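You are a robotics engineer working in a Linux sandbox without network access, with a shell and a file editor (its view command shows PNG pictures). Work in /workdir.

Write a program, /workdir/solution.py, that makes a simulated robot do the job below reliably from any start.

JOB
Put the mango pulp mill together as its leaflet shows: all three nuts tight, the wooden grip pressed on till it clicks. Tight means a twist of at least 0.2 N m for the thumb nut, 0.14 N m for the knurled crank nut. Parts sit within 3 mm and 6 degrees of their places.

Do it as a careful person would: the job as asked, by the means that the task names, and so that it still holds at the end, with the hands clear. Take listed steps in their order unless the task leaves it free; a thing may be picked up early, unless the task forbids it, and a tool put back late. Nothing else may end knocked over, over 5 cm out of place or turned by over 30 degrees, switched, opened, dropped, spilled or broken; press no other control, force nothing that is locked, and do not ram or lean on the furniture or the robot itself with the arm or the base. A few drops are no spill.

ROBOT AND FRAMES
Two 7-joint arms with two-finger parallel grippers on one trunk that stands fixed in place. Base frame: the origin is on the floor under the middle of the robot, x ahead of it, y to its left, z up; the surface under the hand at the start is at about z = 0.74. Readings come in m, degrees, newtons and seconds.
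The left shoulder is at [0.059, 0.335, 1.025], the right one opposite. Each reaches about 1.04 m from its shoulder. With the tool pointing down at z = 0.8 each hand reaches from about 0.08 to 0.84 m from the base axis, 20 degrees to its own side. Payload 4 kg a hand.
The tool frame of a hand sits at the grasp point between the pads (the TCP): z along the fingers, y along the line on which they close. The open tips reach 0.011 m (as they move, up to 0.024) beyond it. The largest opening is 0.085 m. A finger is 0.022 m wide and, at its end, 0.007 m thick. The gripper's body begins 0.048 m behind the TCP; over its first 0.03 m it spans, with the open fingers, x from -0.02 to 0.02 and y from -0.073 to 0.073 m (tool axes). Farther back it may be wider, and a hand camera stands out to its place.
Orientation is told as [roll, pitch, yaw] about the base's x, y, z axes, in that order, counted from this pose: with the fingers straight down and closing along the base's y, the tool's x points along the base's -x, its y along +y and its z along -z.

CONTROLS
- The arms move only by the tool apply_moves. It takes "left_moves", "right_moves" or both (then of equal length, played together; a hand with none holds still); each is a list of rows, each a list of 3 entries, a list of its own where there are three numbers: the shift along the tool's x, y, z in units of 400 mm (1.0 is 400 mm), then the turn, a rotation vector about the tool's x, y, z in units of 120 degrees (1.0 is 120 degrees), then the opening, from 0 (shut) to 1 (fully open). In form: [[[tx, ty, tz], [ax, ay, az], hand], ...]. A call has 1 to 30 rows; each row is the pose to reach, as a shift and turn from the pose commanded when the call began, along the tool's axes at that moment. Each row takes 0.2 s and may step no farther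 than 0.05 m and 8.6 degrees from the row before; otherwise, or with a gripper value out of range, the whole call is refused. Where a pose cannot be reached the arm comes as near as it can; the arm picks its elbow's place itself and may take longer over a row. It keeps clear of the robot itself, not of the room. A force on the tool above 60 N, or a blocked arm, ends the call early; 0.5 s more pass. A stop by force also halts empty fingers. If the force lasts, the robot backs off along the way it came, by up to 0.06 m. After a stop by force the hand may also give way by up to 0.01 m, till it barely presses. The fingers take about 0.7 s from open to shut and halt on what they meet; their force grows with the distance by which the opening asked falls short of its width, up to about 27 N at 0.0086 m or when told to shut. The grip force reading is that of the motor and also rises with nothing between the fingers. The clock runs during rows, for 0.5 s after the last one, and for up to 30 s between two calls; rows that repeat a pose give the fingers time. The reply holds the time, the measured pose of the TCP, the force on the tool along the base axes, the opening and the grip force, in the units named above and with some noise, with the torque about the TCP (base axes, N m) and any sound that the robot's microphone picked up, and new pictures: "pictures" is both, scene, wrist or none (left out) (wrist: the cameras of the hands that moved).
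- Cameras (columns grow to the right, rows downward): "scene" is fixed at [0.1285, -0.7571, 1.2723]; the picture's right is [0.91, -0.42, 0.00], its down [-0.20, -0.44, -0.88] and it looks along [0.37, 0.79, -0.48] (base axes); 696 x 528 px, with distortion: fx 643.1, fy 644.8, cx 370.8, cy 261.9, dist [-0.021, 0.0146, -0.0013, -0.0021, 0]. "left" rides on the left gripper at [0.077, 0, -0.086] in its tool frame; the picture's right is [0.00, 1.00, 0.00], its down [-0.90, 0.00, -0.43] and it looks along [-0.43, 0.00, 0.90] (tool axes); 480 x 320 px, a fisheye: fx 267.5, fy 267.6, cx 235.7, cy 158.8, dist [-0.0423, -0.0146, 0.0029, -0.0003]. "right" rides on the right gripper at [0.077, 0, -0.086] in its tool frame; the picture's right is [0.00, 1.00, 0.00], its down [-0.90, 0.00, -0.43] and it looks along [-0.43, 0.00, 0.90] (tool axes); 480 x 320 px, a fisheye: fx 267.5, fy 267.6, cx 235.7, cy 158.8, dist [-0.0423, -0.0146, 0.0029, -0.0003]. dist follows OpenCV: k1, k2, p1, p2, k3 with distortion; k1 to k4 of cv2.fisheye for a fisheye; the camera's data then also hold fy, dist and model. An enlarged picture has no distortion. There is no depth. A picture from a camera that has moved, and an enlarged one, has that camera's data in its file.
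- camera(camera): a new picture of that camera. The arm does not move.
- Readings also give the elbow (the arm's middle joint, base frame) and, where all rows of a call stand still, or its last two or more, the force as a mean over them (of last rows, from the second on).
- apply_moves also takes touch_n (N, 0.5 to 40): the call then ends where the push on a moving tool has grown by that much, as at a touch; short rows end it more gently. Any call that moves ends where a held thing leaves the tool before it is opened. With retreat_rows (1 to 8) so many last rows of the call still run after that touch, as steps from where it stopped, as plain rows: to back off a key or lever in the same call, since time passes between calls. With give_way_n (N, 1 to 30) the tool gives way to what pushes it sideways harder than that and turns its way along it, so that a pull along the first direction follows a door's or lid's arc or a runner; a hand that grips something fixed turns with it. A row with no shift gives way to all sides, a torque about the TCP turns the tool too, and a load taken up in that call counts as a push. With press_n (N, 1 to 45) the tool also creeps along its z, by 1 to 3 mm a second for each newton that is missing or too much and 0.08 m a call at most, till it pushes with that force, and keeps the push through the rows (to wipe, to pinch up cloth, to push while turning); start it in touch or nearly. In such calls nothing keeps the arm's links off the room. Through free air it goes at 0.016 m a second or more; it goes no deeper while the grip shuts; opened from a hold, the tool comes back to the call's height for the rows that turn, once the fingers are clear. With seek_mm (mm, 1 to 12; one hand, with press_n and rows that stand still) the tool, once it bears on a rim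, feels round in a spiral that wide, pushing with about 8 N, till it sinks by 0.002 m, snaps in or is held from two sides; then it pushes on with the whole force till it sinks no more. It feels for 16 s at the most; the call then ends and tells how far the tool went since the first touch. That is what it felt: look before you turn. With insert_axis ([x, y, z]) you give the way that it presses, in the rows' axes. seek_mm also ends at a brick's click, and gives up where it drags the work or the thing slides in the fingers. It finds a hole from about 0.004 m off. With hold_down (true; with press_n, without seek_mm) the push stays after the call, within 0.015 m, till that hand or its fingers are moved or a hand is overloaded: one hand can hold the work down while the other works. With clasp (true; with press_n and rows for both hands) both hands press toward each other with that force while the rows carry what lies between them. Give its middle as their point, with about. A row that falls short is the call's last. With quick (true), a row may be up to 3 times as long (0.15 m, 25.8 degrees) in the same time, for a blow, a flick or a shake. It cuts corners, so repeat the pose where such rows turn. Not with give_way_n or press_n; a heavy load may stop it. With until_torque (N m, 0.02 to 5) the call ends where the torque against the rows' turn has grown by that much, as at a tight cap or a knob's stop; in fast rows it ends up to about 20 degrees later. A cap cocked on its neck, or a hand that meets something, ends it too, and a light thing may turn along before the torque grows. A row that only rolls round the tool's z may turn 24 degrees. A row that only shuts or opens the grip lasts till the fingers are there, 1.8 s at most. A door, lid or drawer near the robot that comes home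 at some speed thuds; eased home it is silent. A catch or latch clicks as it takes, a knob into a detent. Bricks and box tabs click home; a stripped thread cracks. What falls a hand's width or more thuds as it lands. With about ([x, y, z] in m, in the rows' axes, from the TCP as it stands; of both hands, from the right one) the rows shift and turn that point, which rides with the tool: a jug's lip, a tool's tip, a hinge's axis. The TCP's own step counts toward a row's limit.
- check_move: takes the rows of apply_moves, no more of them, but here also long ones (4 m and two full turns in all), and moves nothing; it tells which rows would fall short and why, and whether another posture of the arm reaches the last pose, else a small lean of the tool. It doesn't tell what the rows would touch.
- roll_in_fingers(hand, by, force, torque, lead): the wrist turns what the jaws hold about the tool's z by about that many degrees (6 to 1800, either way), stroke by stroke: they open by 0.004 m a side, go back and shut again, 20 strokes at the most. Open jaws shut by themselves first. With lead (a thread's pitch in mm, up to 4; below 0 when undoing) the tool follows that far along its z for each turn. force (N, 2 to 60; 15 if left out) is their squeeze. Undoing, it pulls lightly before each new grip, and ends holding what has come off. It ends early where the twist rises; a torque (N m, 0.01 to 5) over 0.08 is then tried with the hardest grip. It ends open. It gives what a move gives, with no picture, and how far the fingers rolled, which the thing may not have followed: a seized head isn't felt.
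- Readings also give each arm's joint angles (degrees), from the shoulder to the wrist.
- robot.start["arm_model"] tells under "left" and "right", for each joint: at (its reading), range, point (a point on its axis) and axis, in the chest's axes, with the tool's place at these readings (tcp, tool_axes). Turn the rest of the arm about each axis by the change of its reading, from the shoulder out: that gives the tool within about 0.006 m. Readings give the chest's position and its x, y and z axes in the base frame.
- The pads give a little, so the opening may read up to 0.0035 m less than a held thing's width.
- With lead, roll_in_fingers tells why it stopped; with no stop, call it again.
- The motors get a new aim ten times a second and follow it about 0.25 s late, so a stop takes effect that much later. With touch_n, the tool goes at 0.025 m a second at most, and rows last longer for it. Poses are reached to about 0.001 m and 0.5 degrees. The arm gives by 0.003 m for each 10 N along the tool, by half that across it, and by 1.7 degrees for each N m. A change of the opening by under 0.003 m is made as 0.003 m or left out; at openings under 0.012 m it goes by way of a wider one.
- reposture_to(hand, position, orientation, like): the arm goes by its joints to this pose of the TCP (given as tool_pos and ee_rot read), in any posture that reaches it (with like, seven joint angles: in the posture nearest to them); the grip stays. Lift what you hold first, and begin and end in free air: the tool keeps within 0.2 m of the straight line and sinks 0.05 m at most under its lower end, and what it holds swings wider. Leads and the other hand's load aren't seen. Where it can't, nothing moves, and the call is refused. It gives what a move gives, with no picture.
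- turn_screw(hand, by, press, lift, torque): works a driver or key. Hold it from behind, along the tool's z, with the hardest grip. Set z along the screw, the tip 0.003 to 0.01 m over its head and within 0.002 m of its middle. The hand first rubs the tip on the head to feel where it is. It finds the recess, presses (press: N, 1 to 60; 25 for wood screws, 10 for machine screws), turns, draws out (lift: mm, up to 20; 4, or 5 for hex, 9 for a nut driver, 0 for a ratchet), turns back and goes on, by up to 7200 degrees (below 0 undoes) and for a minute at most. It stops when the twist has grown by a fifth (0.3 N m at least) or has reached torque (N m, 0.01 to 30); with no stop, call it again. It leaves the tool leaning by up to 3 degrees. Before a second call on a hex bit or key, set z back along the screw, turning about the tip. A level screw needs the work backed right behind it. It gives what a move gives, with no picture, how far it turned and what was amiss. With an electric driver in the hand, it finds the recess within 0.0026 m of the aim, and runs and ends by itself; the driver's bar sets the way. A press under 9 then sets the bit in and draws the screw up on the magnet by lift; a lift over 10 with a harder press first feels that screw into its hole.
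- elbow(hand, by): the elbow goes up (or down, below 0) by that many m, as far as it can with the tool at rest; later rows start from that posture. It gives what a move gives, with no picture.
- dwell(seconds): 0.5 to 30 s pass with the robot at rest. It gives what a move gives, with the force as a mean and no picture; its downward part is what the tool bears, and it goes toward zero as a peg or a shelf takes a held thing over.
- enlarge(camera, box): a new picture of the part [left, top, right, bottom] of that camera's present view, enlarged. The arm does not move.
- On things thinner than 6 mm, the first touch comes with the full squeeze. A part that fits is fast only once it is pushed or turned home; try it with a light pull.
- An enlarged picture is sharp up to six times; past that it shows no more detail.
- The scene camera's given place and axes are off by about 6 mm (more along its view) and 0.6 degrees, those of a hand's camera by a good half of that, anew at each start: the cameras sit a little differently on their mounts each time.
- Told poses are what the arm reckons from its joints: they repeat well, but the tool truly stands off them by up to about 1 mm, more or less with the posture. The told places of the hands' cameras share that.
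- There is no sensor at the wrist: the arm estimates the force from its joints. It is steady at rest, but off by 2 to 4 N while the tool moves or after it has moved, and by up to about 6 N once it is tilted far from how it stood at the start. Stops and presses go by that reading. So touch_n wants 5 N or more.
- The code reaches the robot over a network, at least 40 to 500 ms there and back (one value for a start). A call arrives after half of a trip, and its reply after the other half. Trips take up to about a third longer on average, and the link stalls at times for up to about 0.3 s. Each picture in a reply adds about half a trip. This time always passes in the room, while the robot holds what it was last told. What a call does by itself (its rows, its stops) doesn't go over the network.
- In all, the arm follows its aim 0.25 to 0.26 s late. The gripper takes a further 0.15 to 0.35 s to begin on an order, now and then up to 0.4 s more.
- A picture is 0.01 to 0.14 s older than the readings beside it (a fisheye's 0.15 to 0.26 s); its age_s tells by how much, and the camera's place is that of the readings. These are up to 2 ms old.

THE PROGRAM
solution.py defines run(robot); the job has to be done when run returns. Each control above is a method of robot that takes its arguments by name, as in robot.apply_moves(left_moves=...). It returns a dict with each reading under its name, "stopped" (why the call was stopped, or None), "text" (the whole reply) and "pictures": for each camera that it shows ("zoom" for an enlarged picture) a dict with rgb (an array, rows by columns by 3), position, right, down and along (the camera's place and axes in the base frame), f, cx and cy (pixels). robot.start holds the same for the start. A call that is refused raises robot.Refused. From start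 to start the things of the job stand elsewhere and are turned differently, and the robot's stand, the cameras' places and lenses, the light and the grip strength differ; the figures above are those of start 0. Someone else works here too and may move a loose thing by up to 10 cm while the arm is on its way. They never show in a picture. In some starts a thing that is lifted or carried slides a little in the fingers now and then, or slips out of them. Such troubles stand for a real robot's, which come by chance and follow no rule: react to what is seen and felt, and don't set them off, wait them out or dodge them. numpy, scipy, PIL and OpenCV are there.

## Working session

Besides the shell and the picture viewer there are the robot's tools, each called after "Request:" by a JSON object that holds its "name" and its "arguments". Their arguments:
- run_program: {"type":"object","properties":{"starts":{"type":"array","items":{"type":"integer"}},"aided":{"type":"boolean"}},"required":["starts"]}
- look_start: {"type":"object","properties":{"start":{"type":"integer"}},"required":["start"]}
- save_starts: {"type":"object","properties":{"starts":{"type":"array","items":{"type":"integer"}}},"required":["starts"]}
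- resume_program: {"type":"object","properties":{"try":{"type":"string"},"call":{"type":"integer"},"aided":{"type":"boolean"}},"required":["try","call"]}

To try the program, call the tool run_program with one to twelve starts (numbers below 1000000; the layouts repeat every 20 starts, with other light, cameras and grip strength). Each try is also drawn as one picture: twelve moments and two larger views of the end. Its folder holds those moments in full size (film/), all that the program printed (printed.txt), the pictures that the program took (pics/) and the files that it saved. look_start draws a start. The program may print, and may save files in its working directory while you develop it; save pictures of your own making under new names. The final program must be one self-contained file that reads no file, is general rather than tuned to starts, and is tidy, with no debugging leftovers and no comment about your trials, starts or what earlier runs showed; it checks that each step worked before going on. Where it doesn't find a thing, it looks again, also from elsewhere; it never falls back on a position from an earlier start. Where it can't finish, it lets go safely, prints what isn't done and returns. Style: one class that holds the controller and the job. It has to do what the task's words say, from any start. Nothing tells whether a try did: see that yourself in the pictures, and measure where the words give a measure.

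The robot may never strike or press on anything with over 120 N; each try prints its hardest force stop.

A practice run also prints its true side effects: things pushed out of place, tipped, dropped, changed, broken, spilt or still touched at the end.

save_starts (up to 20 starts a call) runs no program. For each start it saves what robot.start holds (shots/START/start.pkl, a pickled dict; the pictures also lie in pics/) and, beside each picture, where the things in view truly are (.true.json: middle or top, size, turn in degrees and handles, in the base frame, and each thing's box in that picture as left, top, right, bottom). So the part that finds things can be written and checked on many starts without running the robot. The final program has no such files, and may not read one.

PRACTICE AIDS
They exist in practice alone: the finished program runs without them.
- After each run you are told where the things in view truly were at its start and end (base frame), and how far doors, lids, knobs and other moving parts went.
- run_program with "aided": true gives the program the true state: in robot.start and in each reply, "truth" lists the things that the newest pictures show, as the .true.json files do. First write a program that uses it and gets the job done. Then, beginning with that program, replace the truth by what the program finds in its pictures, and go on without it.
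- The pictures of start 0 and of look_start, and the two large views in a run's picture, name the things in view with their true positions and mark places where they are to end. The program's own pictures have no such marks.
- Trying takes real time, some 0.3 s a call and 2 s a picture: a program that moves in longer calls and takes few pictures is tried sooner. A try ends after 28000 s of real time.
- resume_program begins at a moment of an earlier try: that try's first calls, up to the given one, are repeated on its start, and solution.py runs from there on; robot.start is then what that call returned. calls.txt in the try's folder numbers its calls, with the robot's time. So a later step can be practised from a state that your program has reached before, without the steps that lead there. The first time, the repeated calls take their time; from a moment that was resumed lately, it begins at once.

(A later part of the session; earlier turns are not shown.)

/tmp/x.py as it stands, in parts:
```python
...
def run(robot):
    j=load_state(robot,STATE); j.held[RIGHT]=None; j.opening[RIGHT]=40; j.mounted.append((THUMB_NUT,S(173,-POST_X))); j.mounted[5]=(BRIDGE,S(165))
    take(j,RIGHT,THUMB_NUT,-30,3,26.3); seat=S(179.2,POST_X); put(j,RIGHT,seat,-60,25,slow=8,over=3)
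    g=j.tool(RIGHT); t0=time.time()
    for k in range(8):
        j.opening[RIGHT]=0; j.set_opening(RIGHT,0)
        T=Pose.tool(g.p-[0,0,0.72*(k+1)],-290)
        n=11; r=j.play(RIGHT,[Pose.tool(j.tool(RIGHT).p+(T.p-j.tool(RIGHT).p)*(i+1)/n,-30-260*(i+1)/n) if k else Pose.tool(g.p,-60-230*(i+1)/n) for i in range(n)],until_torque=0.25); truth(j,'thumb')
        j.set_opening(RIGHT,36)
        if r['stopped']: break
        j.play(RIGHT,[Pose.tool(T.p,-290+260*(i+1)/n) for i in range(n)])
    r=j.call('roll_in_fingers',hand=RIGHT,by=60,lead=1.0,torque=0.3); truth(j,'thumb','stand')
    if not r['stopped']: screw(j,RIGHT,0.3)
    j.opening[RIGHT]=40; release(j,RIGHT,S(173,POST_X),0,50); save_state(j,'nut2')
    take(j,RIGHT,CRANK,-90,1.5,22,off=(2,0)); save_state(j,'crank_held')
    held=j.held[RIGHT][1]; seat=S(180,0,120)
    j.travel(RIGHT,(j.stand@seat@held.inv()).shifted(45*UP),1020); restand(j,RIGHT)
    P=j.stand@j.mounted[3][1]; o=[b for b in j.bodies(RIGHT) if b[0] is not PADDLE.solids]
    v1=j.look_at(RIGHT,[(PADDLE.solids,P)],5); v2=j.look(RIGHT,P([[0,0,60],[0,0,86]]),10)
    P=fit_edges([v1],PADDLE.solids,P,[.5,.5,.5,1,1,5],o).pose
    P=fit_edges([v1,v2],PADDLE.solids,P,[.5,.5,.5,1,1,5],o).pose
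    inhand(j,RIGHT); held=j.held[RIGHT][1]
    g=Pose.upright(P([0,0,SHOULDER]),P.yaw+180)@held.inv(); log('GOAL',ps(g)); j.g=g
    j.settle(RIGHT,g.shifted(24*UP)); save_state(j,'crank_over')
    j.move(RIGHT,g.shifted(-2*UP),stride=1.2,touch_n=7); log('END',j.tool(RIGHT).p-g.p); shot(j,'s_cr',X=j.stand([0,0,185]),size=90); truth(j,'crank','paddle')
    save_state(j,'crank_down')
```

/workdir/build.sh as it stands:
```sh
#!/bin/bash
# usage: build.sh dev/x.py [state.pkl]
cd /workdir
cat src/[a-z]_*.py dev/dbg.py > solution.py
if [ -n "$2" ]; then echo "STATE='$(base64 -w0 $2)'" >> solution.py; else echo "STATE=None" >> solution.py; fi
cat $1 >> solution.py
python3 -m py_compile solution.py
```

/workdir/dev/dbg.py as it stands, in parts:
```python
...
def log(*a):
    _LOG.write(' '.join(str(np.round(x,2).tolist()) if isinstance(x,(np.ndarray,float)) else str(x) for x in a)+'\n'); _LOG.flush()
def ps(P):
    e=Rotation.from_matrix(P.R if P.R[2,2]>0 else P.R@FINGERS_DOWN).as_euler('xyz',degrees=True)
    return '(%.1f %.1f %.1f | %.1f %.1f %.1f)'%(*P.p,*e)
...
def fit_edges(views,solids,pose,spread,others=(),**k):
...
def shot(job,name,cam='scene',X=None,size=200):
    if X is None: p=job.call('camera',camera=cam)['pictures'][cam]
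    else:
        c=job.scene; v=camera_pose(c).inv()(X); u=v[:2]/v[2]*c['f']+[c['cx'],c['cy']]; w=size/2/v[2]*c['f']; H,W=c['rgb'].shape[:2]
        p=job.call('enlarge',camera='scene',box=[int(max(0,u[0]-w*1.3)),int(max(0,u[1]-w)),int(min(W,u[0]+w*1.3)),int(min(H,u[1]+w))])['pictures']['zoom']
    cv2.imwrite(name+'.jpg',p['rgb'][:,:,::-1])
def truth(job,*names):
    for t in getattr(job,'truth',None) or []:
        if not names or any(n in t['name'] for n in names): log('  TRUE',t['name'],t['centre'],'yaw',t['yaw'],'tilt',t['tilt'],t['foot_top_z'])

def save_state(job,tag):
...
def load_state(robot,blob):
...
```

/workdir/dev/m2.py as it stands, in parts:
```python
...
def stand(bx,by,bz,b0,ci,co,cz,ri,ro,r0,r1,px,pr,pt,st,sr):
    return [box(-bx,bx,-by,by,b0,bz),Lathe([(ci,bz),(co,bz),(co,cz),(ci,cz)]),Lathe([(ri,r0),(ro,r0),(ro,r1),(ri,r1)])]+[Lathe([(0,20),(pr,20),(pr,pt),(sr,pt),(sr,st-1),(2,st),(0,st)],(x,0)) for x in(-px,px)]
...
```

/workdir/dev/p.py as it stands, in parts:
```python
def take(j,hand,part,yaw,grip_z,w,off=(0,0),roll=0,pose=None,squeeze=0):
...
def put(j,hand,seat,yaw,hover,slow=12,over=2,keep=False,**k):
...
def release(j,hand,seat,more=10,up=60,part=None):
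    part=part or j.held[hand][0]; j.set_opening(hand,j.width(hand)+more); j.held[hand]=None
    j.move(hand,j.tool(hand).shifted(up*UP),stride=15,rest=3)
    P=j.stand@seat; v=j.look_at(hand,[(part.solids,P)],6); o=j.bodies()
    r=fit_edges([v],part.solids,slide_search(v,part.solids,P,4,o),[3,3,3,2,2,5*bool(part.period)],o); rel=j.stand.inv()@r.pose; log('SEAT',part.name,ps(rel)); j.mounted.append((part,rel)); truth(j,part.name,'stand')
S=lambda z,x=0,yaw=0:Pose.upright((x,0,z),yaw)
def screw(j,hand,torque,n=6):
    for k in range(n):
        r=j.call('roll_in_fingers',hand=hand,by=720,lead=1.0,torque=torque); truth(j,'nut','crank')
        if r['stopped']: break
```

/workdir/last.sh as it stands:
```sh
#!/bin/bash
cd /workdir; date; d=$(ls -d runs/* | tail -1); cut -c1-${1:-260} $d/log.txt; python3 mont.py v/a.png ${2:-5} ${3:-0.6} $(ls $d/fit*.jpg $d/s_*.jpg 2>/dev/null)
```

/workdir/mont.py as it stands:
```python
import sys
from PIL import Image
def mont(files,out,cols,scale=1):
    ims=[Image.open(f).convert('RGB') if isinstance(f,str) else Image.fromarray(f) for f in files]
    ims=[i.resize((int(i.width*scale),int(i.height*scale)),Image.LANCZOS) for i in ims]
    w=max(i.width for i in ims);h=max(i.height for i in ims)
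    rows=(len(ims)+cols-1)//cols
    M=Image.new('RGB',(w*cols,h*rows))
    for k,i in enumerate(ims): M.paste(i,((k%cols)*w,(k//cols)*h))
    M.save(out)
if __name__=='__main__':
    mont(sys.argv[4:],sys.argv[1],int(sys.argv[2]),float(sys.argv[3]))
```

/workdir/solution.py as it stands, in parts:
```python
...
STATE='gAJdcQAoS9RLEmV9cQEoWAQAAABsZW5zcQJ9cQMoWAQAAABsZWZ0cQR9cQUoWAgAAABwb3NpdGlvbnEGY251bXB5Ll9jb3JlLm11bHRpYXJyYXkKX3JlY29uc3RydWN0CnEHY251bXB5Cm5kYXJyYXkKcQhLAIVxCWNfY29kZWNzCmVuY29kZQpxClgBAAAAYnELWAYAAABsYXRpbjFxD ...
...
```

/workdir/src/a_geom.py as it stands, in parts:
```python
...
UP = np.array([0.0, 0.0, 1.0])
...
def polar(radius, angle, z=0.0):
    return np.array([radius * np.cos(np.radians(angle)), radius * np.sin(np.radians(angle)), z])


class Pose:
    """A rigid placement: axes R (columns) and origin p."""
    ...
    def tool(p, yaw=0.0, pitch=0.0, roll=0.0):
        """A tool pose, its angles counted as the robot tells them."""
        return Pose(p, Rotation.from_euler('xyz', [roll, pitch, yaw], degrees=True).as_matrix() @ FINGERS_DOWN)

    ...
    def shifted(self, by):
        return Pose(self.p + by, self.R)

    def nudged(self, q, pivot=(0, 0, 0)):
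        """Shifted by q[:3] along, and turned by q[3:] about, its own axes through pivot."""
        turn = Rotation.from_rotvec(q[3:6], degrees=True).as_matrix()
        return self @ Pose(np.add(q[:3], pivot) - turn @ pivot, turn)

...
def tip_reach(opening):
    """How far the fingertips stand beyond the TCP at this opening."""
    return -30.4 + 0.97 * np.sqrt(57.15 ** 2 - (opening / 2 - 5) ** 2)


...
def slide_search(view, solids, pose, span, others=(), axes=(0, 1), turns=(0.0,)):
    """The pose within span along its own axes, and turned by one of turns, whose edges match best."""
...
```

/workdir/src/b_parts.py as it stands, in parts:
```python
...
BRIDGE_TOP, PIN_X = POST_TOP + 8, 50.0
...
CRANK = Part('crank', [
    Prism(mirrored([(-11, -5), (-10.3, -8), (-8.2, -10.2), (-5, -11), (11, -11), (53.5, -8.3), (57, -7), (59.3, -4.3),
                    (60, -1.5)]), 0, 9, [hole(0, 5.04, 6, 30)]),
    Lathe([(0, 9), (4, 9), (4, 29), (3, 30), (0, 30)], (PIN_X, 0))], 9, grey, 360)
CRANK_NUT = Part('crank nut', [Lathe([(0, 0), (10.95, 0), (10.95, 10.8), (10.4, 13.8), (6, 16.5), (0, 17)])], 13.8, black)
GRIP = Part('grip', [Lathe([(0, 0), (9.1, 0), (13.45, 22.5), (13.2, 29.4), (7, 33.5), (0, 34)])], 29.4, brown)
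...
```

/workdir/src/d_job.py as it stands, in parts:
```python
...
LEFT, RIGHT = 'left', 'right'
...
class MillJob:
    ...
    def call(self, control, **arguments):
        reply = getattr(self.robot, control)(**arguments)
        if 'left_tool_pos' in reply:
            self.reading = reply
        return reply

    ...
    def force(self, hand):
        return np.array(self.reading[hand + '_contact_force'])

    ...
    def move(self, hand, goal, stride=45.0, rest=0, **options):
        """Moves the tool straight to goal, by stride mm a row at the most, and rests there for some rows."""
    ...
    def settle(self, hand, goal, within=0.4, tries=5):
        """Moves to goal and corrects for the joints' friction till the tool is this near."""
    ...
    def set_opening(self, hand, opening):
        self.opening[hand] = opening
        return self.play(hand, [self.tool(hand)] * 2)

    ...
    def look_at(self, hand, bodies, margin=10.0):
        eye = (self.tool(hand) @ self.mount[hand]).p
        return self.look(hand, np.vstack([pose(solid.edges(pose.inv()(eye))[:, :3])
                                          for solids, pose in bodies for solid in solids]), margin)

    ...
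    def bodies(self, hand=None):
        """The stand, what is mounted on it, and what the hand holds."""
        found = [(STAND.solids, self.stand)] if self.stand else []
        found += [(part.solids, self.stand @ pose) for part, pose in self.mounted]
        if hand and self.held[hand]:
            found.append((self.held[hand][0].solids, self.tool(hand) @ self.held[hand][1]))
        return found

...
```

```bash
cd /workdir; ./last.sh 200
```

```text
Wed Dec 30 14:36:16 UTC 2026
  #213 t531 r apply  (426.6 -2.9 1090.4 | 0.2 -1.0 118.4) F [-1.3, -0.2, -0.4] Mz 0.02 w 39.2 j7 -96
  #214 t536 r apply  (408.7 -200.2 1089.9 | 0.2 -0.4 -82.4) F [-0.4, 0.2, -0.5] Mz -0.05 w 39.2 j7 77
  #215 t540 r apply  (399.6 -289.8 1089.7 | 0.1 0.1 -10.2) F [-1.7, -1.0, -0.3] Mz 0.0 w 39.2 j7 163
  FIT19 thumb nut (388.7 -251.6 743.4 | 0.0 0.0 0.0) d [-0.19, -0.28, -0.58] sup 0.84 n 102
  #218 t542 r apply  (388.4 -251.7 1000.5 | -0.4 0.1 -29.7) F [-1.8, -2.3, 0.6] Mz 0.03 w 46.4 j7 136
  #219 t544 r apply  (389.6 -251.1 805.3 | 0.1 -0.2 -30.1) F [-0.4, -1.1, 0.6] Mz 0.01 w 46.4 j7 136
  FIT20 thumb nut (388.7 -252.2 743.6 | 0.0 0.0 0.0) d [-0.08, 0.16, 0.22] sup 0.90 n 97
  #221 t547 r apply  (389.2 -251.9 791.1 | 0.1 0.3 -30.1) F [-0.4, -2.2, 0.5] Mz 0.0 w 46.4 j7 138
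  #222 t548 r apply {'touch_n': 10} (388.3 -252.1 771.5 | 0.1 -0.2 -30.1) F [-0.5, -1.1, 1.5] Mz 0.05 w 46.4 j7 138
  #223 t550 r apply  (388.4 -252.0 771.7 | 0.1 -0.2 -29.8) F [-0.6, -0.3, 0.6] Mz 0.04 w 26.8 j7 138
HELD thumb nut (-0.2 -0.1 28.1 | -0.0 0.2 -29.8)
  #224 t552 r apply  (388.8 -252.3 810.7 | 0.1 -0.2 -29.8) F [-1.7, 0.1, -0.7] Mz -0.1 w 26.8 j7 137
  FIT21 thumb nut (389.0 -252.4 783.2 | -0.2 0.3 -0.0) d [-0.02, 0.06, 0.53] sup 0.84 n 67
INHAND (-0.2 -0.0 27.5 | 0.2 0.5 -29.8)
  #226 t554 r apply  (389.5 -252.6 1003.0 | -0.2 0.0 -30.3) F [-1.3, -0.6, -2.1] Mz -0.12 w 26.8 j7 136
  #227 t557 r apply  (584.6 -19.9 1003.1 | 0.5 -0.3 -59.5) F [-0.6, -1.0, -0.9] Mz -0.02 w 26.8 j7 91
  #228 t559 r apply  (584.9 -21.3 972.2 | 0.5 -0.3 -60.0) F [-0.9, -0.2, -2.3] Mz 0.05 w 26.8 j7 90
  FIT22 stand (505.7 -12.5 740.0 | 0.0 0.0 -6.7) d [-0.33, -0.3, 0.01] sup 0.71 n 220
  FIT23 thumb nut (585.2 -21.4 944.7 | 0.7 -0.2 -30.2) d [0.0, 0.07, 0.0] sup 0.88 n 66
INHAND (-0.1 -0.0 27.5 | -0.4 0.3 -29.8)
GOAL (585.1 -21.4 946.7 | -0.2 -0.4 -60.0)
  #231 t562 r apply  (585.5 -20.9 954.3 | -0.2 -0.2 -60.5) F [-0.7, -1.0, 0.5] Mz 0.05 w 26.8 j7 91
  #232 t563 r apply  (585.0 -21.6 954.3 | -0.6 -0.5 -60.0) F [-0.8, 0.4, -2.0] Mz 0.09 w 26.8 j7 91
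  #233 t566 r apply {'touch_n': 7} (585.5 -22.5 947.0 | 0.1 -0.7 -60.0) F [0.3, -2.3, -0.6] Mz 0.02 w 26.8 j7 91 stopped in row 9 (right hand): TOUCH
END [0.42, -1.07, 0.26]
  #234 t567 r apply  (585.4 -22.5 947.0 | 0.1 -0.7 -60.0) F [0.3, -4.1, -0.2] Mz 0.05 w 26.8 j7 91
  #235 t572 r apply {'until_torque': 0.25} (585.4 -22.3 946.5 | 0.0 0.0 70.0) F [0.7, -4.9, -1.5] Mz 0.0 w 26.8 j7 -114
  TRUE thumb nut [0.426, -0.002, 0.922] yaw -125.0 tilt 0 [0.913, 0.931]
  TRUE thumb nut [0.585, -0.022, 0.927] yaw 7.0 tilt 0 [0.918, 0.936]
  #236 t574 r apply  (585.4 -22.3 946.5 | 0.0 0.0 70.0) F [-1.7, -0.5, 1.1] Mz -0.02 w 36.3 j7 -114
  #237 t578 r apply  (585.8 -22.0 946.6 | 0.0 0.1 -29.6) F [-1.6, -2.5, -1.1] Mz 0.04 w 36.3 j7 95
  #238 t580 r apply  (585.4 -22.4 946.8 | -0.1 0.1 -29.7) F [-3.1, -3.3, 0.7] Mz 0.14 w 26.8 j7 95
  #239 t584 r apply {'until_torque': 0.25} (585.2 -22.4 946.2 | 0.0 0.1 69.6) F [-2.8, -4.6, 1.0] Mz 0.13 w 26.4 j7 -115
  TRUE thumb nut [0.426, -0.002, 0.922] yaw -125.0 tilt 0 [0.913, 0.931]
  TRUE thumb nut [0.585, -0.022, 0.926] yaw 105.0 tilt 0 [0.918, 0.935]
  #240 t587 r apply  (585.2 -22.4 946.3 | 0.0 0.0 69.3) F [-0.3, -1.4, 0.5] Mz 0.07 w 36.1 j7 -116
```

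```bash
cd /workdir; sed -i 's/n=11; r=/n=12; r=/' dev/x4.py; cat dev/p.py dev/x4.py > /tmp/x.py; ./build.sh /tmp/x.py runs/009_start0/state_0212_nut1.pkl
```

```text
(no output)
```

Request:
{"name": "resume_program", "arguments": {"try": "009_start0", "call": 212, "aided": true}}

```text
start 0: the program crashed; ended at 580 s after 31 calls; force stops 0; side effects: none; picture: runs/011_start0/film.png
truly, at the start (base frame, m): pulp mill stand middle [0.506, -0.012, 0.832], turned -7.0 degrees; pulp cup middle [0.417, 0.249, 0.773], turned -90.0 degrees; mill hopper middle [0.572, 0.374, 0.779], turned -90.0 degrees; sieve disc middle [0.427, 0.374, 0.752], turned -90.0 degrees; mill paddle middle [0.547, 0.241, 0.787], turned -90.0 degrees; shaft sleeve middle [0.51, -0.181, 0.755], turned -92.0 degrees; mill bridge middle [0.582, -0.269, 0.772], turned -92.0 degrees; mill crank middle [0.507, -0.28, 0.759], turned -92.0 degrees; thumb nut middle [0.39, -0.182, 0.753], turned -92.0 degrees; thumb nut middle [0.388, -0.252, 0.753], turned -92.0 degrees; knurled crank nut middle [0.385, -0.332, 0.752], turned -92.0 degrees; crank grip middle [0.444, -0.349, 0.761], turned -92.0 degrees; mill bowl tray middle [0.502, 0.319, 0.747], turned -90.0 degrees; mill crank tray middle [0.482, -0.265, 0.754], turned -92.0 degrees; pulp mill leaflet middle [0.791, -0.051, 0.873], turned -83.0 degrees
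truly, at the end (base frame, m): pulp mill stand middle [0.506, -0.012, 0.832], turned -7.0 degrees; pulp cup middle [0.506, -0.012, 0.783], turned -82.0 degrees; mill hopper middle [0.506, -0.013, 0.854], turned -83.0 degrees; sieve disc middle [0.506, -0.012, 0.858], turned -82.0 degrees; mill paddle middle [0.509, -0.02, 0.896], turned -67.0 degrees; shaft sleeve middle [0.506, -0.012, 0.892], turned -113.0 degrees; mill bridge middle [0.506, -0.012, 0.909], turned 173.0 degrees; mill crank middle [0.507, -0.28, 0.759], turned -92.0 degrees; thumb nut middle [0.426, -0.002, 0.922], turned -125.0 degrees; thumb nut middle [0.585, -0.022, 0.927], turned 7.0 degrees; knurled crank nut middle [0.385, -0.332, 0.752], turned -92.0 degrees; crank grip middle [0.444, -0.349, 0.761], turned -92.0 degrees; pulp mill leaflet middle [0.791, -0.051, 0.873], turned -83.0 degrees; mill crank tray middle [0.482, -0.265, 0.754], turned -92.0 degrees; mill bowl tray middle [0.502, 0.319, 0.747], turned -90.0 degrees
Traceback (most recent call last):
  File "solution.py", line 815, in run
    j.play(RIGHT,[Pose.tool(T.p,-290+260*(i+1)/n) for i in range(n)])
    ~~~~~~^^^^^^^^^^^^^^^^^^^^^^^^^^^^^^^^^^^^^^^^^^^^^^^^^^^^^^^^^^^
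  File "solution.py", line 567, in play
    return self.call('apply_moves', **{hand + '_moves': rows}, pictures='none', **options)
           ~~~~~~~~~^^^^^^^^^^^^^^^^^^^^^^^^^^^^^^^^^^^^^^^^^^^^^^^^^^^^^^^^^^^^^^^^^^^^^^
  File "solution.py", line 704, in _c
    _JOB[0]=self; r=_call(self,control,**k); _N[0]+=1
                    ~~~~~^^^^^^^^^^^^^^^^^^
  File "solution.py", line 541, in call
    reply = getattr(self.robot, control)(**arguments)
Refused: row 1 steps farther than a row can; nothing moved
```

```bash
cd /workdir; ./last.sh 200 | tail -n +34 | grep -v "TRUE thumb nut .0.426"
```

```text
  #241 t578 r apply {'until_torque': 0.25} (585.4 -22.0 945.9 | 0.0 -0.3 70.0) F [-0.8, -0.5, 2.2] Mz 0.13 w 26.8 j7 -116
  TRUE thumb nut [0.585, -0.022, 0.927] yaw 7.0 tilt 0 [0.918, 0.936]
  #242 t580 r apply  (584.9 -23.1 942.9 | 0.4 -0.3 70.0) F [-1.4, -1.1, -1.2] Mz 0.19 w 36.3 j7 -116
```

```bash
cd /workdir; tail -22 runs/011_start0/log.txt | cut -c1-220
```

```text
  #228 t556 r apply  (388.5 -250.9 771.3 | -0.1 0.2 -29.8) F [0.0, -0.7, -1.1] Mz 0.05 w 46.4 j7 136
  #229 t557 r apply  (388.6 -252.2 771.3 | 0.0 -0.3 -29.9) F [-0.6, -2.0, 0.1] Mz -0.02 w 46.4 j7 135
  #230 t558 r apply  (388.5 -252.2 771.2 | 0.0 -0.3 -29.9) F [-0.9, -1.9, 0.1] Mz -0.01 w 26.8 j7 135
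HELD thumb nut (0.1 0.2 27.5 | -0.1 0.3 -29.9)
  #231 t561 r apply  (388.5 -251.9 810.8 | -0.0 -0.1 -30.2) F [-1.5, 1.0, 0.7] Mz -0.16 w 26.8 j7 137
  FIT21 thumb nut (388.5 -252.0 783.7 | -0.1 0.4 -0.3) d [0.01, -0.3, 0.37] sup 0.88 n 66
INHAND (-0.0 -0.0 27.1 | 0.0 0.5 -29.9)
  #233 t563 r apply  (388.5 -252.4 1002.9 | -0.1 0.0 -30.2) F [-0.6, 1.4, -3.6] Mz 0.05 w 26.8 j7 136
  #234 t565 r apply  (585.4 -19.5 1001.3 | 0.4 -0.4 -60.0) F [0.0, -1.0, -0.1] Mz -0.05 w 26.8 j7 90
  #235 t567 r apply  (585.3 -21.9 972.2 | 0.4 -0.4 -59.9) F [0.0, 1.4, -1.1] Mz -0.01 w 26.8 j7 91
  FIT22 stand (506.1 -13.0 740.0 | 0.0 0.0 -6.9) d [0.23, 0.07, -0.01] sup 0.73 n 216
  FIT23 thumb nut (585.5 -22.0 945.2 | -0.2 -0.1 -30.0) d [-0.09, 0.05, 0.08] sup 0.85 n 67
INHAND (0.1 -0.1 27.0 | 0.3 0.5 -29.9)
GOAL (585.4 -22.6 946.2 | 0.5 -0.3 -60.0)
  #238 t570 r apply  (585.5 -22.4 954.0 | 0.4 -0.4 -59.9) F [0.1, 0.4, -1.0] Mz 0.07 w 26.8 j7 91
  #239 t573 r apply {'touch_n': 7} (585.2 -22.9 946.5 | 0.4 -0.4 -59.9) F [-1.1, -1.4, 4.9] Mz 0.05 w 26.8 j7 91
END [-0.19, -0.26, 0.3]
  #240 t574 r apply  (585.2 -22.9 946.5 | 0.4 -0.4 -59.9) F [-1.0, -1.3, 4.7] Mz 0.03 w 26.8 j7 91
  #241 t578 r apply {'until_torque': 0.25} (585.4 -22.0 945.9 | 0.0 -0.3 70.0) F [-0.8, -0.5, 2.2] Mz 0.13 w 26.8 j7 -116
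  TRUE thumb nut [0.426, -0.002, 0.922] yaw -125.0 tilt 0 [0.913, 0.931]
  TRUE thumb nut [0.585, -0.022, 0.927] yaw 7.0 tilt 0 [0.918, 0.936]
  #242 t580 r apply  (584.9 -23.1 942.9 | 0.4 -0.3 70.0) F [-1.4, -1.1, -1.2] Mz 0.19 w 36.3 j7 -116
```

```bash
cd /workdir; python3 - <<'E'
s=open('dev/x4.py').read()
a=s.index("    g=j.tool(RIGHT); t0"); b=s.index("    j.opening[RIGHT]=40; release")
s=s[:a]+"    screw(j,RIGHT,0.3)\n"+s[b:]
s=s.replace("slow=8,over=3","slow=8,over=7").replace("g.shifted(-2*UP)","g.shifted(-6*UP)")
open('dev/x4.py','w').write(s)
s=open('dev/p.py').read().replace("by=720","by=1440").replace("truth(j,'nut','crank')","truth(j,'nut')")
open('dev/p.py','w').write(s)
E
cat dev/p.py dev/x4.py > /tmp/x.py; ./build.sh /tmp/x.py runs/009_start0/state_0212_nut1.pkl
```

```text
(no output)
```

Request:
{"name": "resume_program", "arguments": {"try": "009_start0", "call": 212, "aided": true}}

```text
start 0: the program ran to its end; ended at 827 s after 62 calls; force stops 0; side effects: pm crank is still touched; picture: runs/012_start0/film.png
truly, at the start (base frame, m): pulp mill stand middle [0.506, -0.012, 0.832], turned -7.0 degrees; pulp cup middle [0.417, 0.249, 0.773], turned -90.0 degrees; mill hopper middle [0.572, 0.374, 0.779], turned -90.0 degrees; sieve disc middle [0.427, 0.374, 0.752], turned -90.0 degrees; mill paddle middle [0.547, 0.241, 0.787], turned -90.0 degrees; shaft sleeve middle [0.51, -0.181, 0.755], turned -92.0 degrees; mill bridge middle [0.582, -0.269, 0.772], turned -92.0 degrees; mill crank middle [0.507, -0.28, 0.759], turned -92.0 degrees; thumb nut middle [0.39, -0.182, 0.753], turned -92.0 degrees; thumb nut middle [0.388, -0.252, 0.753], turned -92.0 degrees; knurled crank nut middle [0.385, -0.332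, 0.752], turned -92.0 degrees; crank grip middle [0.444, -0.349, 0.761], turned -92.0 degrees; mill bowl tray middle [0.502, 0.319, 0.747], turned -90.0 degrees; mill crank tray middle [0.482, -0.265, 0.754], turned -92.0 degrees; pulp mill leaflet middle [0.791, -0.051, 0.873], turned -83.0 degrees
truly, at the end (base frame, m): pulp mill stand middle [0.506, -0.012, 0.832], turned -7.0 degrees; pulp cup middle [0.506, -0.012, 0.783], turned -82.0 degrees; mill hopper middle [0.506, -0.013, 0.854], turned -83.0 degrees; sieve disc middle [0.506, -0.012, 0.858], turned -82.0 degrees; mill paddle middle [0.509, -0.02, 0.896], turned -67.0 degrees; shaft sleeve middle [0.506, -0.012, 0.892], turned -113.0 degrees; mill bridge middle [0.506, -0.012, 0.909], turned 173.0 degrees; mill crank middle [0.496, 0.011, 0.935], turned 113.0 degrees; thumb nut middle [0.426, -0.002, 0.922], turned -125.0 degrees; thumb nut middle [0.585, -0.022, 0.922], turned -127.0 degrees; knurled crank nut middle [0.385, -0.332, 0.752], turned -92.0 degrees; crank grip middle [0.444, -0.349, 0.761], turned -92.0 degrees; pulp mill leaflet middle [0.791, -0.051, 0.873], turned -83.0 degrees; mill crank tray middle [0.482, -0.265, 0.754], turned -92.0 degrees; mill bowl tray middle [0.502, 0.319, 0.747], turned -90.0 degrees
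```

```bash
cd /workdir; ./last.sh 200 | tail -n +25 | grep -v "TRUE thumb nut .0.426"
```

```text
  #233 t564 r apply  (585.2 -22.6 955.3 | 0.8 0.0 -59.7) F [0.3, -1.4, -1.4] Mz 0.07 w 26.8 j7 91
  #234 t565 r apply  (585.4 -22.4 954.5 | 0.3 -0.3 -59.7) F [-1.3, 0.6, -1.8] Mz 0.06 w 26.8 j7 91
  #235 t566 r apply  (584.3 -22.0 954.0 | -0.0 0.1 -60.2) F [-0.3, 1.3, -1.4] Mz -0.09 w 26.8 j7 90
  #236 t568 r apply  (585.5 -21.7 954.8 | 0.7 0.0 -60.2) F [-0.8, 0.0, -0.9] Mz 0.03 w 26.8 j7 91
  #237 t571 r apply {'touch_n': 7} (585.4 -22.6 947.2 | 0.8 -0.1 -59.8) F [0.3, 0.7, 0.3] Mz 0.09 w 26.8 j7 91 stopped in row 13 (right hand): TOUCH
END [0.44, -0.56, 0.44]
  #238 t636 r roll_ {'by': 1440, 'lead': 1.0, 'torque': 0.3} (585.5 -21.9 944.7 | -0.7 -0.9 30.2) F [-0.7, -0.3, -1.5] Mz 0.22 w 39.2 j7 -166 fingers rolled: 990.0 strokes: 6
  TRUE thumb nut [0.585, -0.022, 0.925] yaw -33.0 tilt 0 [0.916, 0.934]
  TRUE knurled crank nut [0.385, -0.332, 0.752] yaw -92.0 tilt 0 [0.744, 0.761]
  #239 t709 r roll_ {'by': 1440, 'lead': 1.0, 'torque': 0.3} (584.9 -22.3 942.6 | -1.4 -0.8 39.4) F [-0.7, 0.9, 0.5] Mz 0.09 w 39.2 j7 -158 fingers rolled: 890.0 strokes: 6
  TRUE thumb nut [0.585, -0.022, 0.923] yaw 155.0 tilt 0 [0.914, 0.931]
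  TRUE knurled crank nut [0.385, -0.332, 0.752] yaw -92.0 tilt 0 [0.744, 0.761]
  #240 t755 r roll_ {'by': 1440, 'lead': 1.0, 'torque': 0.3} (585.0 -21.9 942.0 | 0.5 1.1 165.9) F [-2.3, -0.3, -0.5] Mz -0.03 w 39.2 j7 -44 fingers rolled: 277.0 strokes: 5 stopped: the twist at the 
  TRUE thumb nut [0.585, -0.022, 0.922] yaw -127.0 tilt 0 [0.913, 0.931]
  TRUE knurled crank nut [0.385, -0.332, 0.752] yaw -92.0 tilt 0 [0.744, 0.761]
  #241 t756 r apply  (585.0 -21.9 941.9 | 0.5 1.1 165.9) F [-2.3, -0.3, -0.5] Mz -0.03 w 39.2 j7 -44
  #242 t759 r apply  (584.5 -22.2 992.0 | 0.5 1.1 165.9) F [-0.9, 0.1, 0.8] Mz 0.05 w 39.2 j7 -44
  FIT24 thumb nut (584.3 -21.9 912.1 | 0.7 -0.8 -6.8) d [-0.26, 0.15, -0.86] sup 0.78 n 90
SEAT thumb nut (79.2 0.1 172.1 | 0.7 -0.8 -0.0)
  TRUE pulp mill stand [0.506, -0.012, 0.832] yaw -7.0 tilt 0 [0.74, 0.924]
  TRUE thumb nut [0.585, -0.022, 0.922] yaw -127.0 tilt 0 [0.913, 0.931]
STATE 243 nut2
  #244 t761 r apply  (584.6 -22.2 1090.1 | 0.5 1.2 165.8) F [-0.7, -2.2, -0.4] Mz 0.06 w 39.2 j7 -44
  #245 t766 r apply  (426.3 -253.1 1090.4 | 0.3 0.0 -35.5) F [-0.7, -1.8, 0.0] Mz 0.13 w 39.2 j7 128
  #246 t768 r apply  (400.0 -290.0 1089.9 | 0.1 0.5 -10.1) F [-0.9, -1.3, 1.0] Mz 0.02 w 39.2 j7 161
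  FIT25 crank (507.8 -255.5 744.6 | 0.0 0.0 -92.0) d [-0.43, 0.18, 0.61] sup 0.84 n 270
  #249 t786 r apply  (508.3 -257.5 999.8 | -0.2 -0.4 -90.0) F [0.1, -0.3, 0.2] Mz 0.09 w 42.5 j7 76
  #250 t788 r apply  (508.4 -257.0 819.7 | 0.5 0.2 -90.0) F [-0.6, -1.8, 1.3] Mz 0.14 w 42.5 j7 72
  FIT26 crank (508.0 -256.4 744.6 | 0.0 0.0 -92.0) d [-0.13, -0.18, 0.02] sup 0.98 n 236
  #252 t791 r apply  (508.3 -258.4 804.1 | -0.3 0.0 -89.9) F [-1.0, -0.5, 1.0] Mz 0.07 w 42.5 j7 72
  #253 t793 r apply {'touch_n': 10} (508.5 -258.8 770.9 | 0.1 -0.2 -90.0) F [-0.2, -2.4, -0.6] Mz 0.05 w 42.5 j7 71
  #254 t794 r apply  (507.3 -258.4 771.1 | 0.1 -0.2 -90.0) F [-0.4, -0.6, 0.5] Mz 0.03 w 42.5 j7 71
  #255 t795 r apply  (508.3 -258.3 770.8 | -0.2 0.5 -90.0) F [-2.1, -2.0, -0.2] Mz 0.05 w 42.5 j7 72
  #256 t797 r apply  (508.4 -258.2 770.8 | 0.1 -0.2 -90.0) F [-1.0, -0.8, -1.0] Mz -0.03 w 42.5 j7 71
  #257 t798 r apply  (508.0 -259.1 771.1 | 0.1 -0.2 -90.0) F [-1.0, 0.7, -1.6] Mz -0.04 w 42.5 j7 71
  #258 t799 r apply  (507.2 -258.5 770.6 | -0.1 0.3 -90.0) F [-2.0, -3.0, 0.7] Mz 0.04 w 42.5 j7 71
  #259 t801 r apply  (507.3 -258.4 770.8 | -0.1 0.3 -90.0) F [-1.7, -3.0, 0.7] Mz 0.06 w 24.0 j7 71
HELD crank (1.9 0.8 26.2 | -0.1 -0.3 2.0)
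  #260 t803 r apply  (508.4 -258.5 810.8 | -0.2 -0.2 -90.0) F [-0.8, -3.5, -0.5] Mz -0.05 w 24.0 j7 72
  FIT27 crank (508.4 -256.8 784.6 | -0.2 -0.3 -91.2) d [-0.74, -0.02, -0.05] sup 0.94 n 225
INHAND (1.8 0.0 26.2 | 0.0 -0.1 1.2)
STATE 261 crank_held
  #262 t805 r apply  (506.8 -258.4 1020.3 | 0.1 -0.1 -90.0) F [-1.4, 0.0, -0.6] Mz -0.01 w 24.0 j7 76
  #263 t810 r apply  (505.6 -11.0 1019.7 | 0.0 0.0 114.5) F [-1.3, -0.8, -1.7] Mz 0.04 w 24.0 j7 -95
  #264 t812 r apply  (505.4 -11.0 991.4 | 0.0 0.0 114.5) F [-0.6, -0.7, 0.8] Mz 0.05 w 24.0 j7 -94
  FIT28 stand (506.0 -11.7 740.0 | 0.0 0.0 -7.1) d [0.16, -0.46, -0.0] sup 0.72 n 196
  FIT29 paddle (505.8 -12.0 853.9 | -0.0 0.0 -66.9) d [-0.21, -0.33, -0.01] sup 0.78 n 283
  FIT30 paddle (505.8 -12.1 854.2 | -0.1 0.1 -66.9) d [-0.02, -0.08, 0.31] sup 0.78 n 447
  FIT31 crank (506.1 -12.8 965.3 | 0.1 0.1 113.3) d [-0.01, -0.1, 0.11] sup 0.95 n 225
INHAND (1.9 0.1 26.1 | -0.1 0.1 1.2)
GOAL (505.2 -10.4 946.3 | -0.1 -0.1 114.3)
  #269 t817 r apply  (504.8 -11.0 969.7 | -0.1 0.0 114.0) F [-0.9, -1.7, -1.0] Mz 0.08 w 24.0 j7 -95
  #270 t818 r apply  (505.3 -9.9 970.7 | -0.1 0.1 114.5) F [-1.7, 1.6, -2.1] Mz 0.0 w 24.0 j7 -94
  #271 t820 r apply  (505.0 -10.7 969.7 | -0.3 -0.1 114.2) F [-0.7, -0.6, -0.6] Mz -0.06 w 24.0 j7 -94
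STATE 271 crank_over
  #272 t824 r apply {'touch_n': 7} (504.9 -10.3 947.0 | -0.3 -0.1 114.2) F [0.0, -0.1, 1.3] Mz 0.14 w 24.0 j7 -94
  #273 t826 r apply {'touch_n': 7} (505.4 -10.2 947.0 | -0.3 -0.1 114.2) F [-0.7, -0.1, -0.4] Mz 0.03 w 24.0 j7 -94 stopped in row 5 (right hand): TOUCH
END [0.22, 0.21, 0.67]
  TRUE mill paddle [0.509, -0.02, 0.896] yaw -67.0 tilt 0 [0.853, 0.939]
  TRUE mill crank [0.496, 0.011, 0.935] yaw 113.0 tilt 0 [0.92, 0.95]
  TRUE knurled crank nut [0.385, -0.332, 0.752] yaw -92.0 tilt 0 [0.744, 0.761]
  TRUE crank grip [0.444, -0.349, 0.761] yaw -92.0 tilt 0 [0.744, 0.778]
  TRUE mill crank tray [0.482, -0.265, 0.754] yaw -92.0 tilt 0 [0.74, 0.768]
STATE 274 crank_down
```

```bash
cd /workdir; d=runs/012_start0; python3 mont.py v/a.png 4 0.9 $d/fit02[4-9].jpg $d/fit03[0-1].jpg $d/s_cr.jpg
```

```text
(no output)
```

View /workdir/v/a.png

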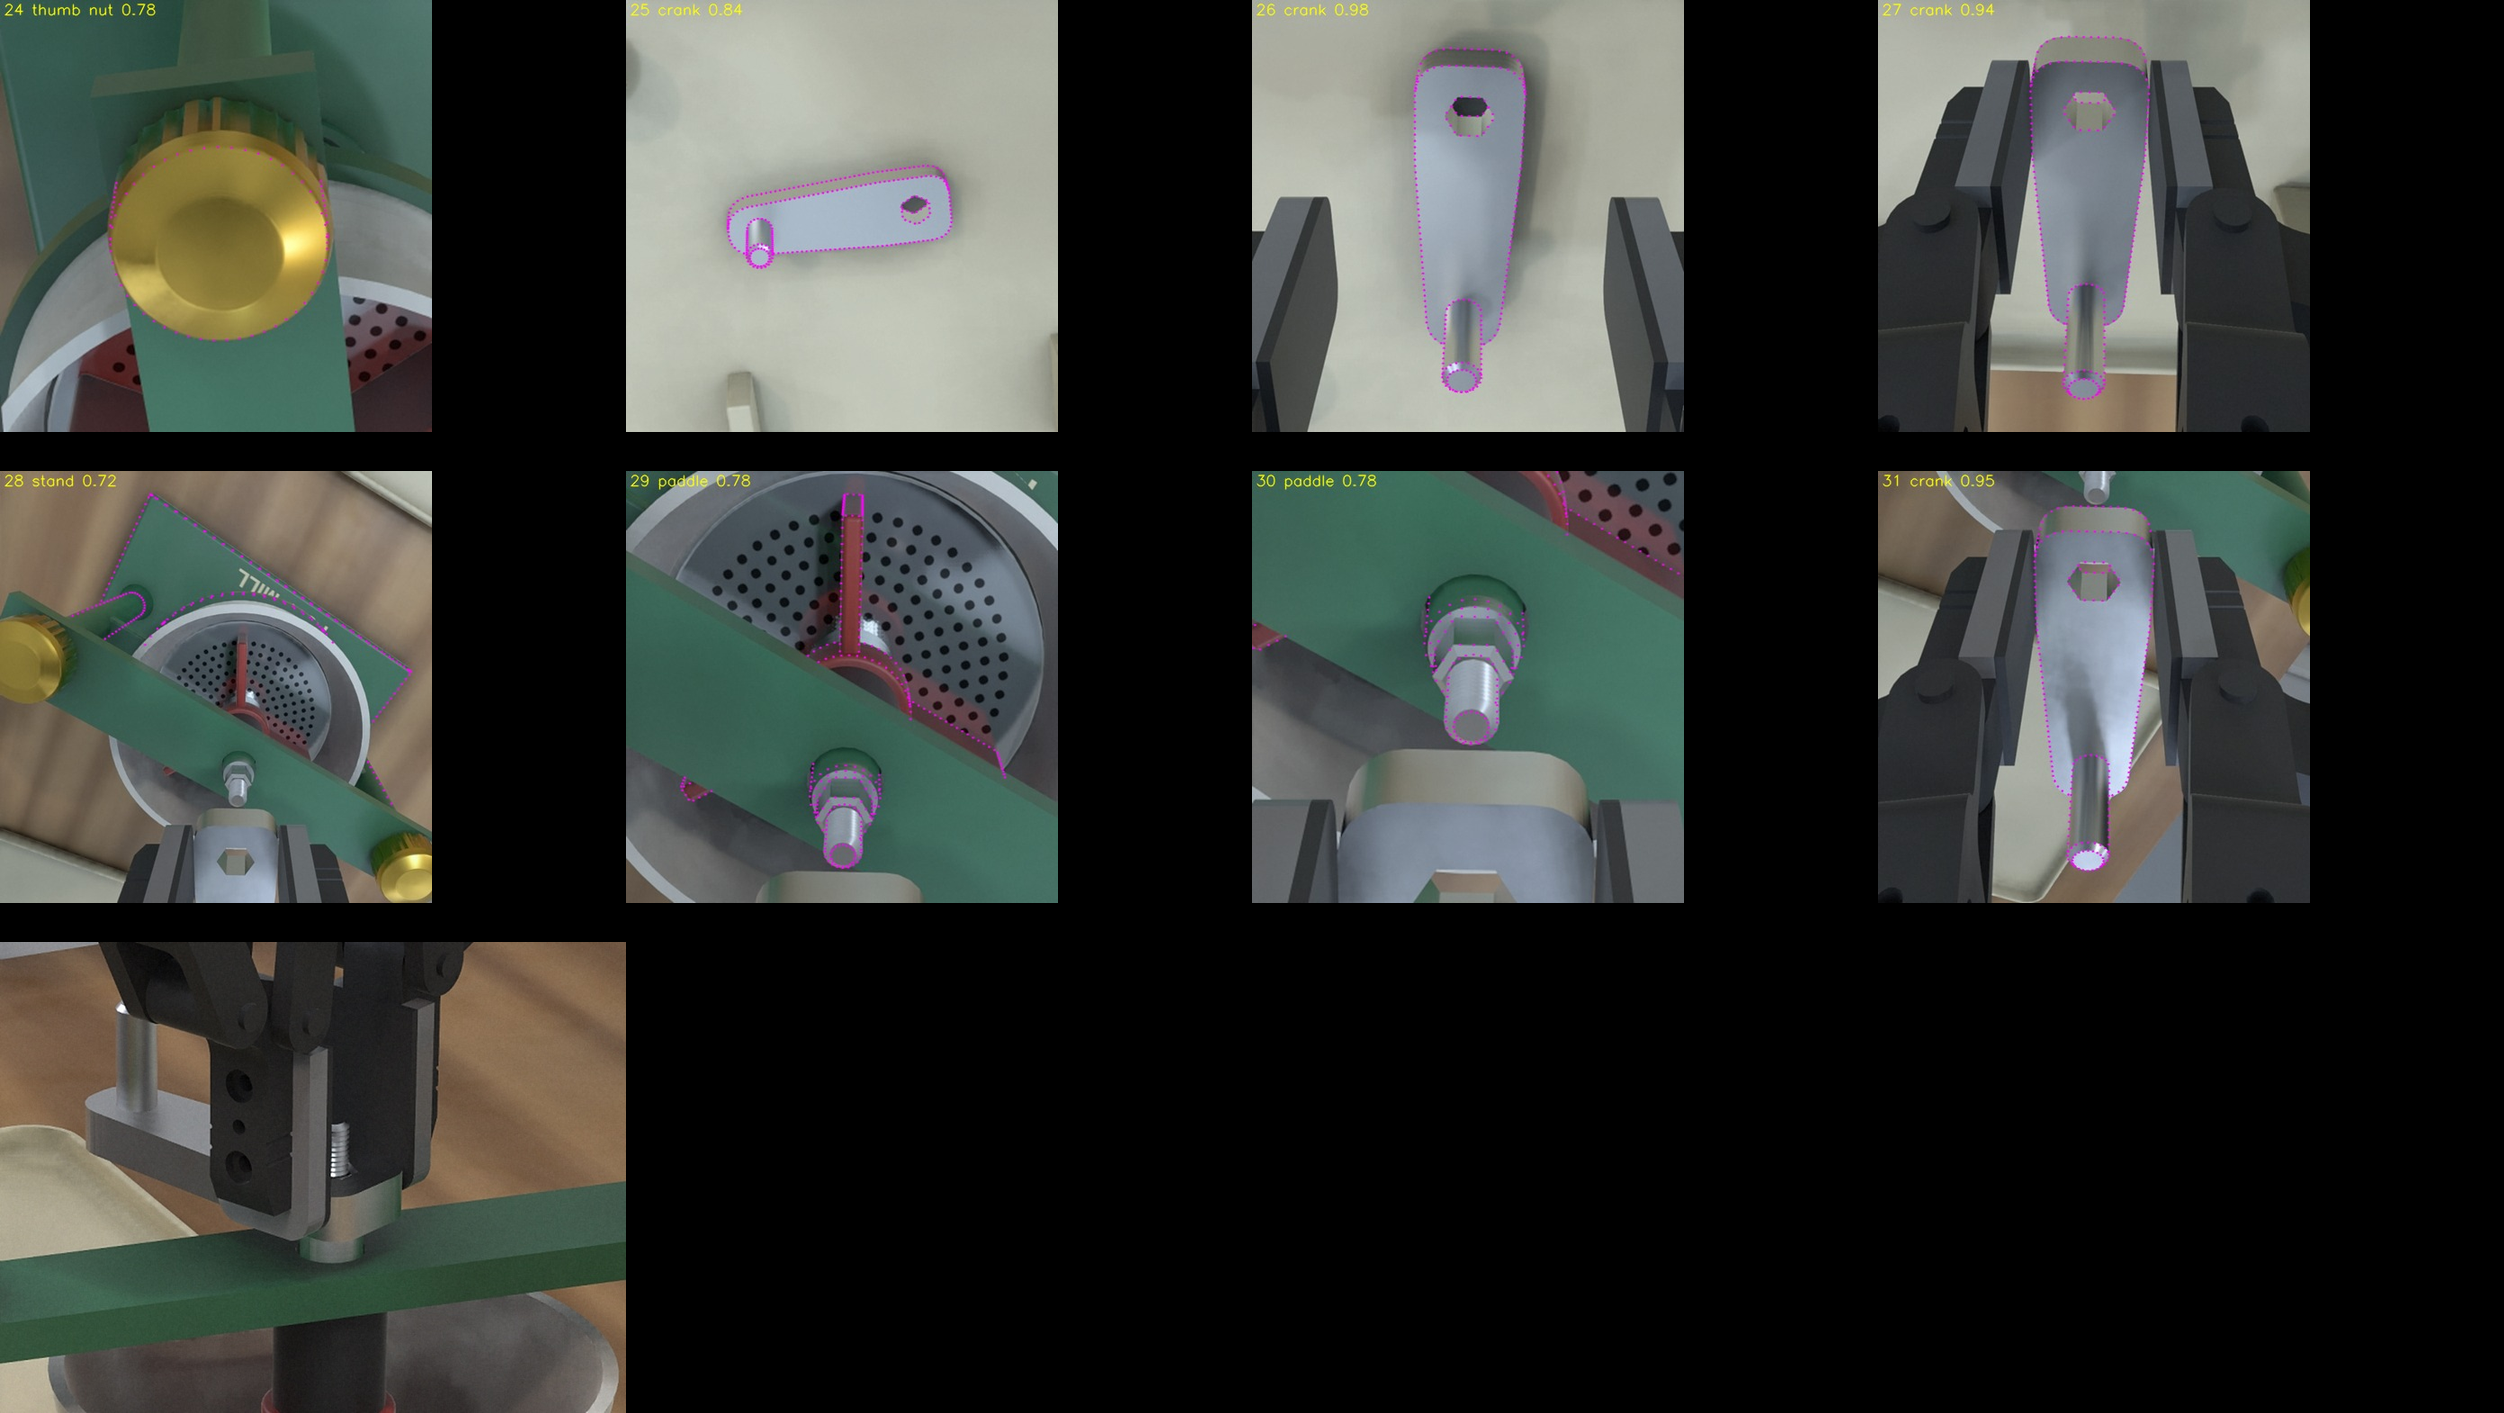

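```bash
cd /workdir; cat > dev/x5.py <<'E'
def run(robot):
    j=load_state(robot,STATE)
    release(j,RIGHT,S(180,0,120),12,60)
    take(j,RIGHT,CRANK_NUT,-30,3,22); save_state(j,'cnut_held')
    seat=S(195); put(j,RIGHT,seat,-60,30,slow=8,over=9); save_state(j,'cnut_on')
    C=j.stand@j.mounted[-1][1]; psi=C.yaw
    F=Pose.tool(C([PIN_X-6,0,22.5]),psi,75).nudged([0,0,-tip_reach(10),0,0,0]); out=polar(1,psi)
    j.opening[LEFT]=30
    j.move(LEFT,Pose([*(F.p+150*out)[:2],1080],F.R)); j.move(LEFT,F.shifted(70*out),rest=3); log('JOINTS',np.array(j.reading['left_joint angles']),j.reading['left_elbow'])
    v=j.look_at(LEFT,[(CRANK.solids,C)],15); o=[b for b in j.bodies() if b[0] is not CRANK.solids]
    fit_edges([v],CRANK.solids,slide_search(v,CRANK.solids,C,4,o),[1,1,1,0,0,5],o)
    j.settle(LEFT,F.shifted(25*out),1); j.move(LEFT,F,stride=4,touch_n=8); j.set_opening(LEFT,11); shot(j,'s_fork',X=C.p,size=260); shot(j,'s_l',cam='left'); save_state(j,'fork')
    for k in range(5):
        r=j.call('roll_in_fingers',hand=RIGHT,by=900,lead=1.0,torque=0.22); truth(j,'knurl','mill crank','paddle'); log('LF',j.force(LEFT),ps(j.tool(LEFT)))
        shot(j,f's_l{k}',cam='left')
        if r['stopped']: break
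    j.set_opening(LEFT,30); j.move(LEFT,F.shifted(100*out),stride=15); j.move(LEFT,Pose([*(F.p+150*out)[:2],1080],F.R)); j.move(LEFT,Pose.tool([400,350,1090],10))
    j.opening[RIGHT]=36; release(j,RIGHT,S(189),0,50); save_state(j,'cnut_tight')
    take(j,RIGHT,GRIP,-30,14,26.5); seat=j.mounted[-2][1]@S(30,PIN_X); put(j,RIGHT,seat,psi-360,30,slow=6,over=25); truth(j,'grip','mill crank'); shot(j,'s_g',X=(j.stand@seat).p,size=100); save_state(j,'grip_on')
E
cat dev/p.py dev/x5.py > /tmp/x.py; ./build.sh /tmp/x.py runs/012_start0/state_0274_crank_down.pkl; tail -1 runs/012_start0/calls.txt
```

```text
274 826.4 s enlarge
```

Request:
{"name": "resume_program", "arguments": {"try": "012_start0", "call": 274, "aided": true}}

```text
start 0: the program ran to its end; ended at 978 s after 74 calls; force stops 0; side effects: pm knob is still touched; picture: runs/013_start0/film.png
truly, at the start (base frame, m): pulp mill stand middle [0.506, -0.012, 0.832], turned -7.0 degrees; pulp cup middle [0.417, 0.249, 0.773], turned -90.0 degrees; mill hopper middle [0.572, 0.374, 0.779], turned -90.0 degrees; sieve disc middle [0.427, 0.374, 0.752], turned -90.0 degrees; mill paddle middle [0.547, 0.241, 0.787], turned -90.0 degrees; shaft sleeve middle [0.51, -0.181, 0.755], turned -92.0 degrees; mill bridge middle [0.582, -0.269, 0.772], turned -92.0 degrees; mill crank middle [0.507, -0.28, 0.759], turned -92.0 degrees; thumb nut middle [0.39, -0.182, 0.753], turned -92.0 degrees; thumb nut middle [0.388, -0.252, 0.753], turned -92.0 degrees; knurled crank nut middle [0.385, -0.332, 0.752], turned -92.0 degrees; crank grip middle [0.444, -0.349, 0.761], turned -92.0 degrees; mill bowl tray middle [0.502, 0.319, 0.747], turned -90.0 degrees; mill crank tray middle [0.482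, -0.265, 0.754], turned -92.0 degrees; pulp mill leaflet middle [0.791, -0.051, 0.873], turned -83.0 degrees
truly, at the end (base frame, m): pulp mill stand middle [0.506, -0.012, 0.832], turned -7.0 degrees; pulp cup middle [0.506, -0.012, 0.783], turned -82.0 degrees; mill hopper middle [0.506, -0.013, 0.854], turned -83.0 degrees; sieve disc middle [0.506, -0.013, 0.858], turned -83.0 degrees; mill paddle middle [0.509, -0.02, 0.897], turned -68.0 degrees; shaft sleeve middle [0.506, -0.011, 0.893], turned -113.0 degrees; mill bridge middle [0.506, -0.012, 0.909], turned 173.0 degrees; mill crank middle [0.494, 0.014, 0.929], turned 113.0 degrees; thumb nut middle [0.426, -0.002, 0.922], turned -125.0 degrees; thumb nut middle [0.585, -0.022, 0.922], turned -127.0 degrees; knurled crank nut middle [0.511, 0.021, 0.861], turned -104.0 degrees; crank grip middle [0.485, 0.034, 0.95], turned 53.0 degrees; pulp mill leaflet middle [0.791, -0.051, 0.873], turned -83.0 degrees; mill bowl tray middle [0.502, 0.319, 0.747], turned -90.0 degrees; mill crank tray middle [0.482, -0.265, 0.754], turned -92.0 degrees
```

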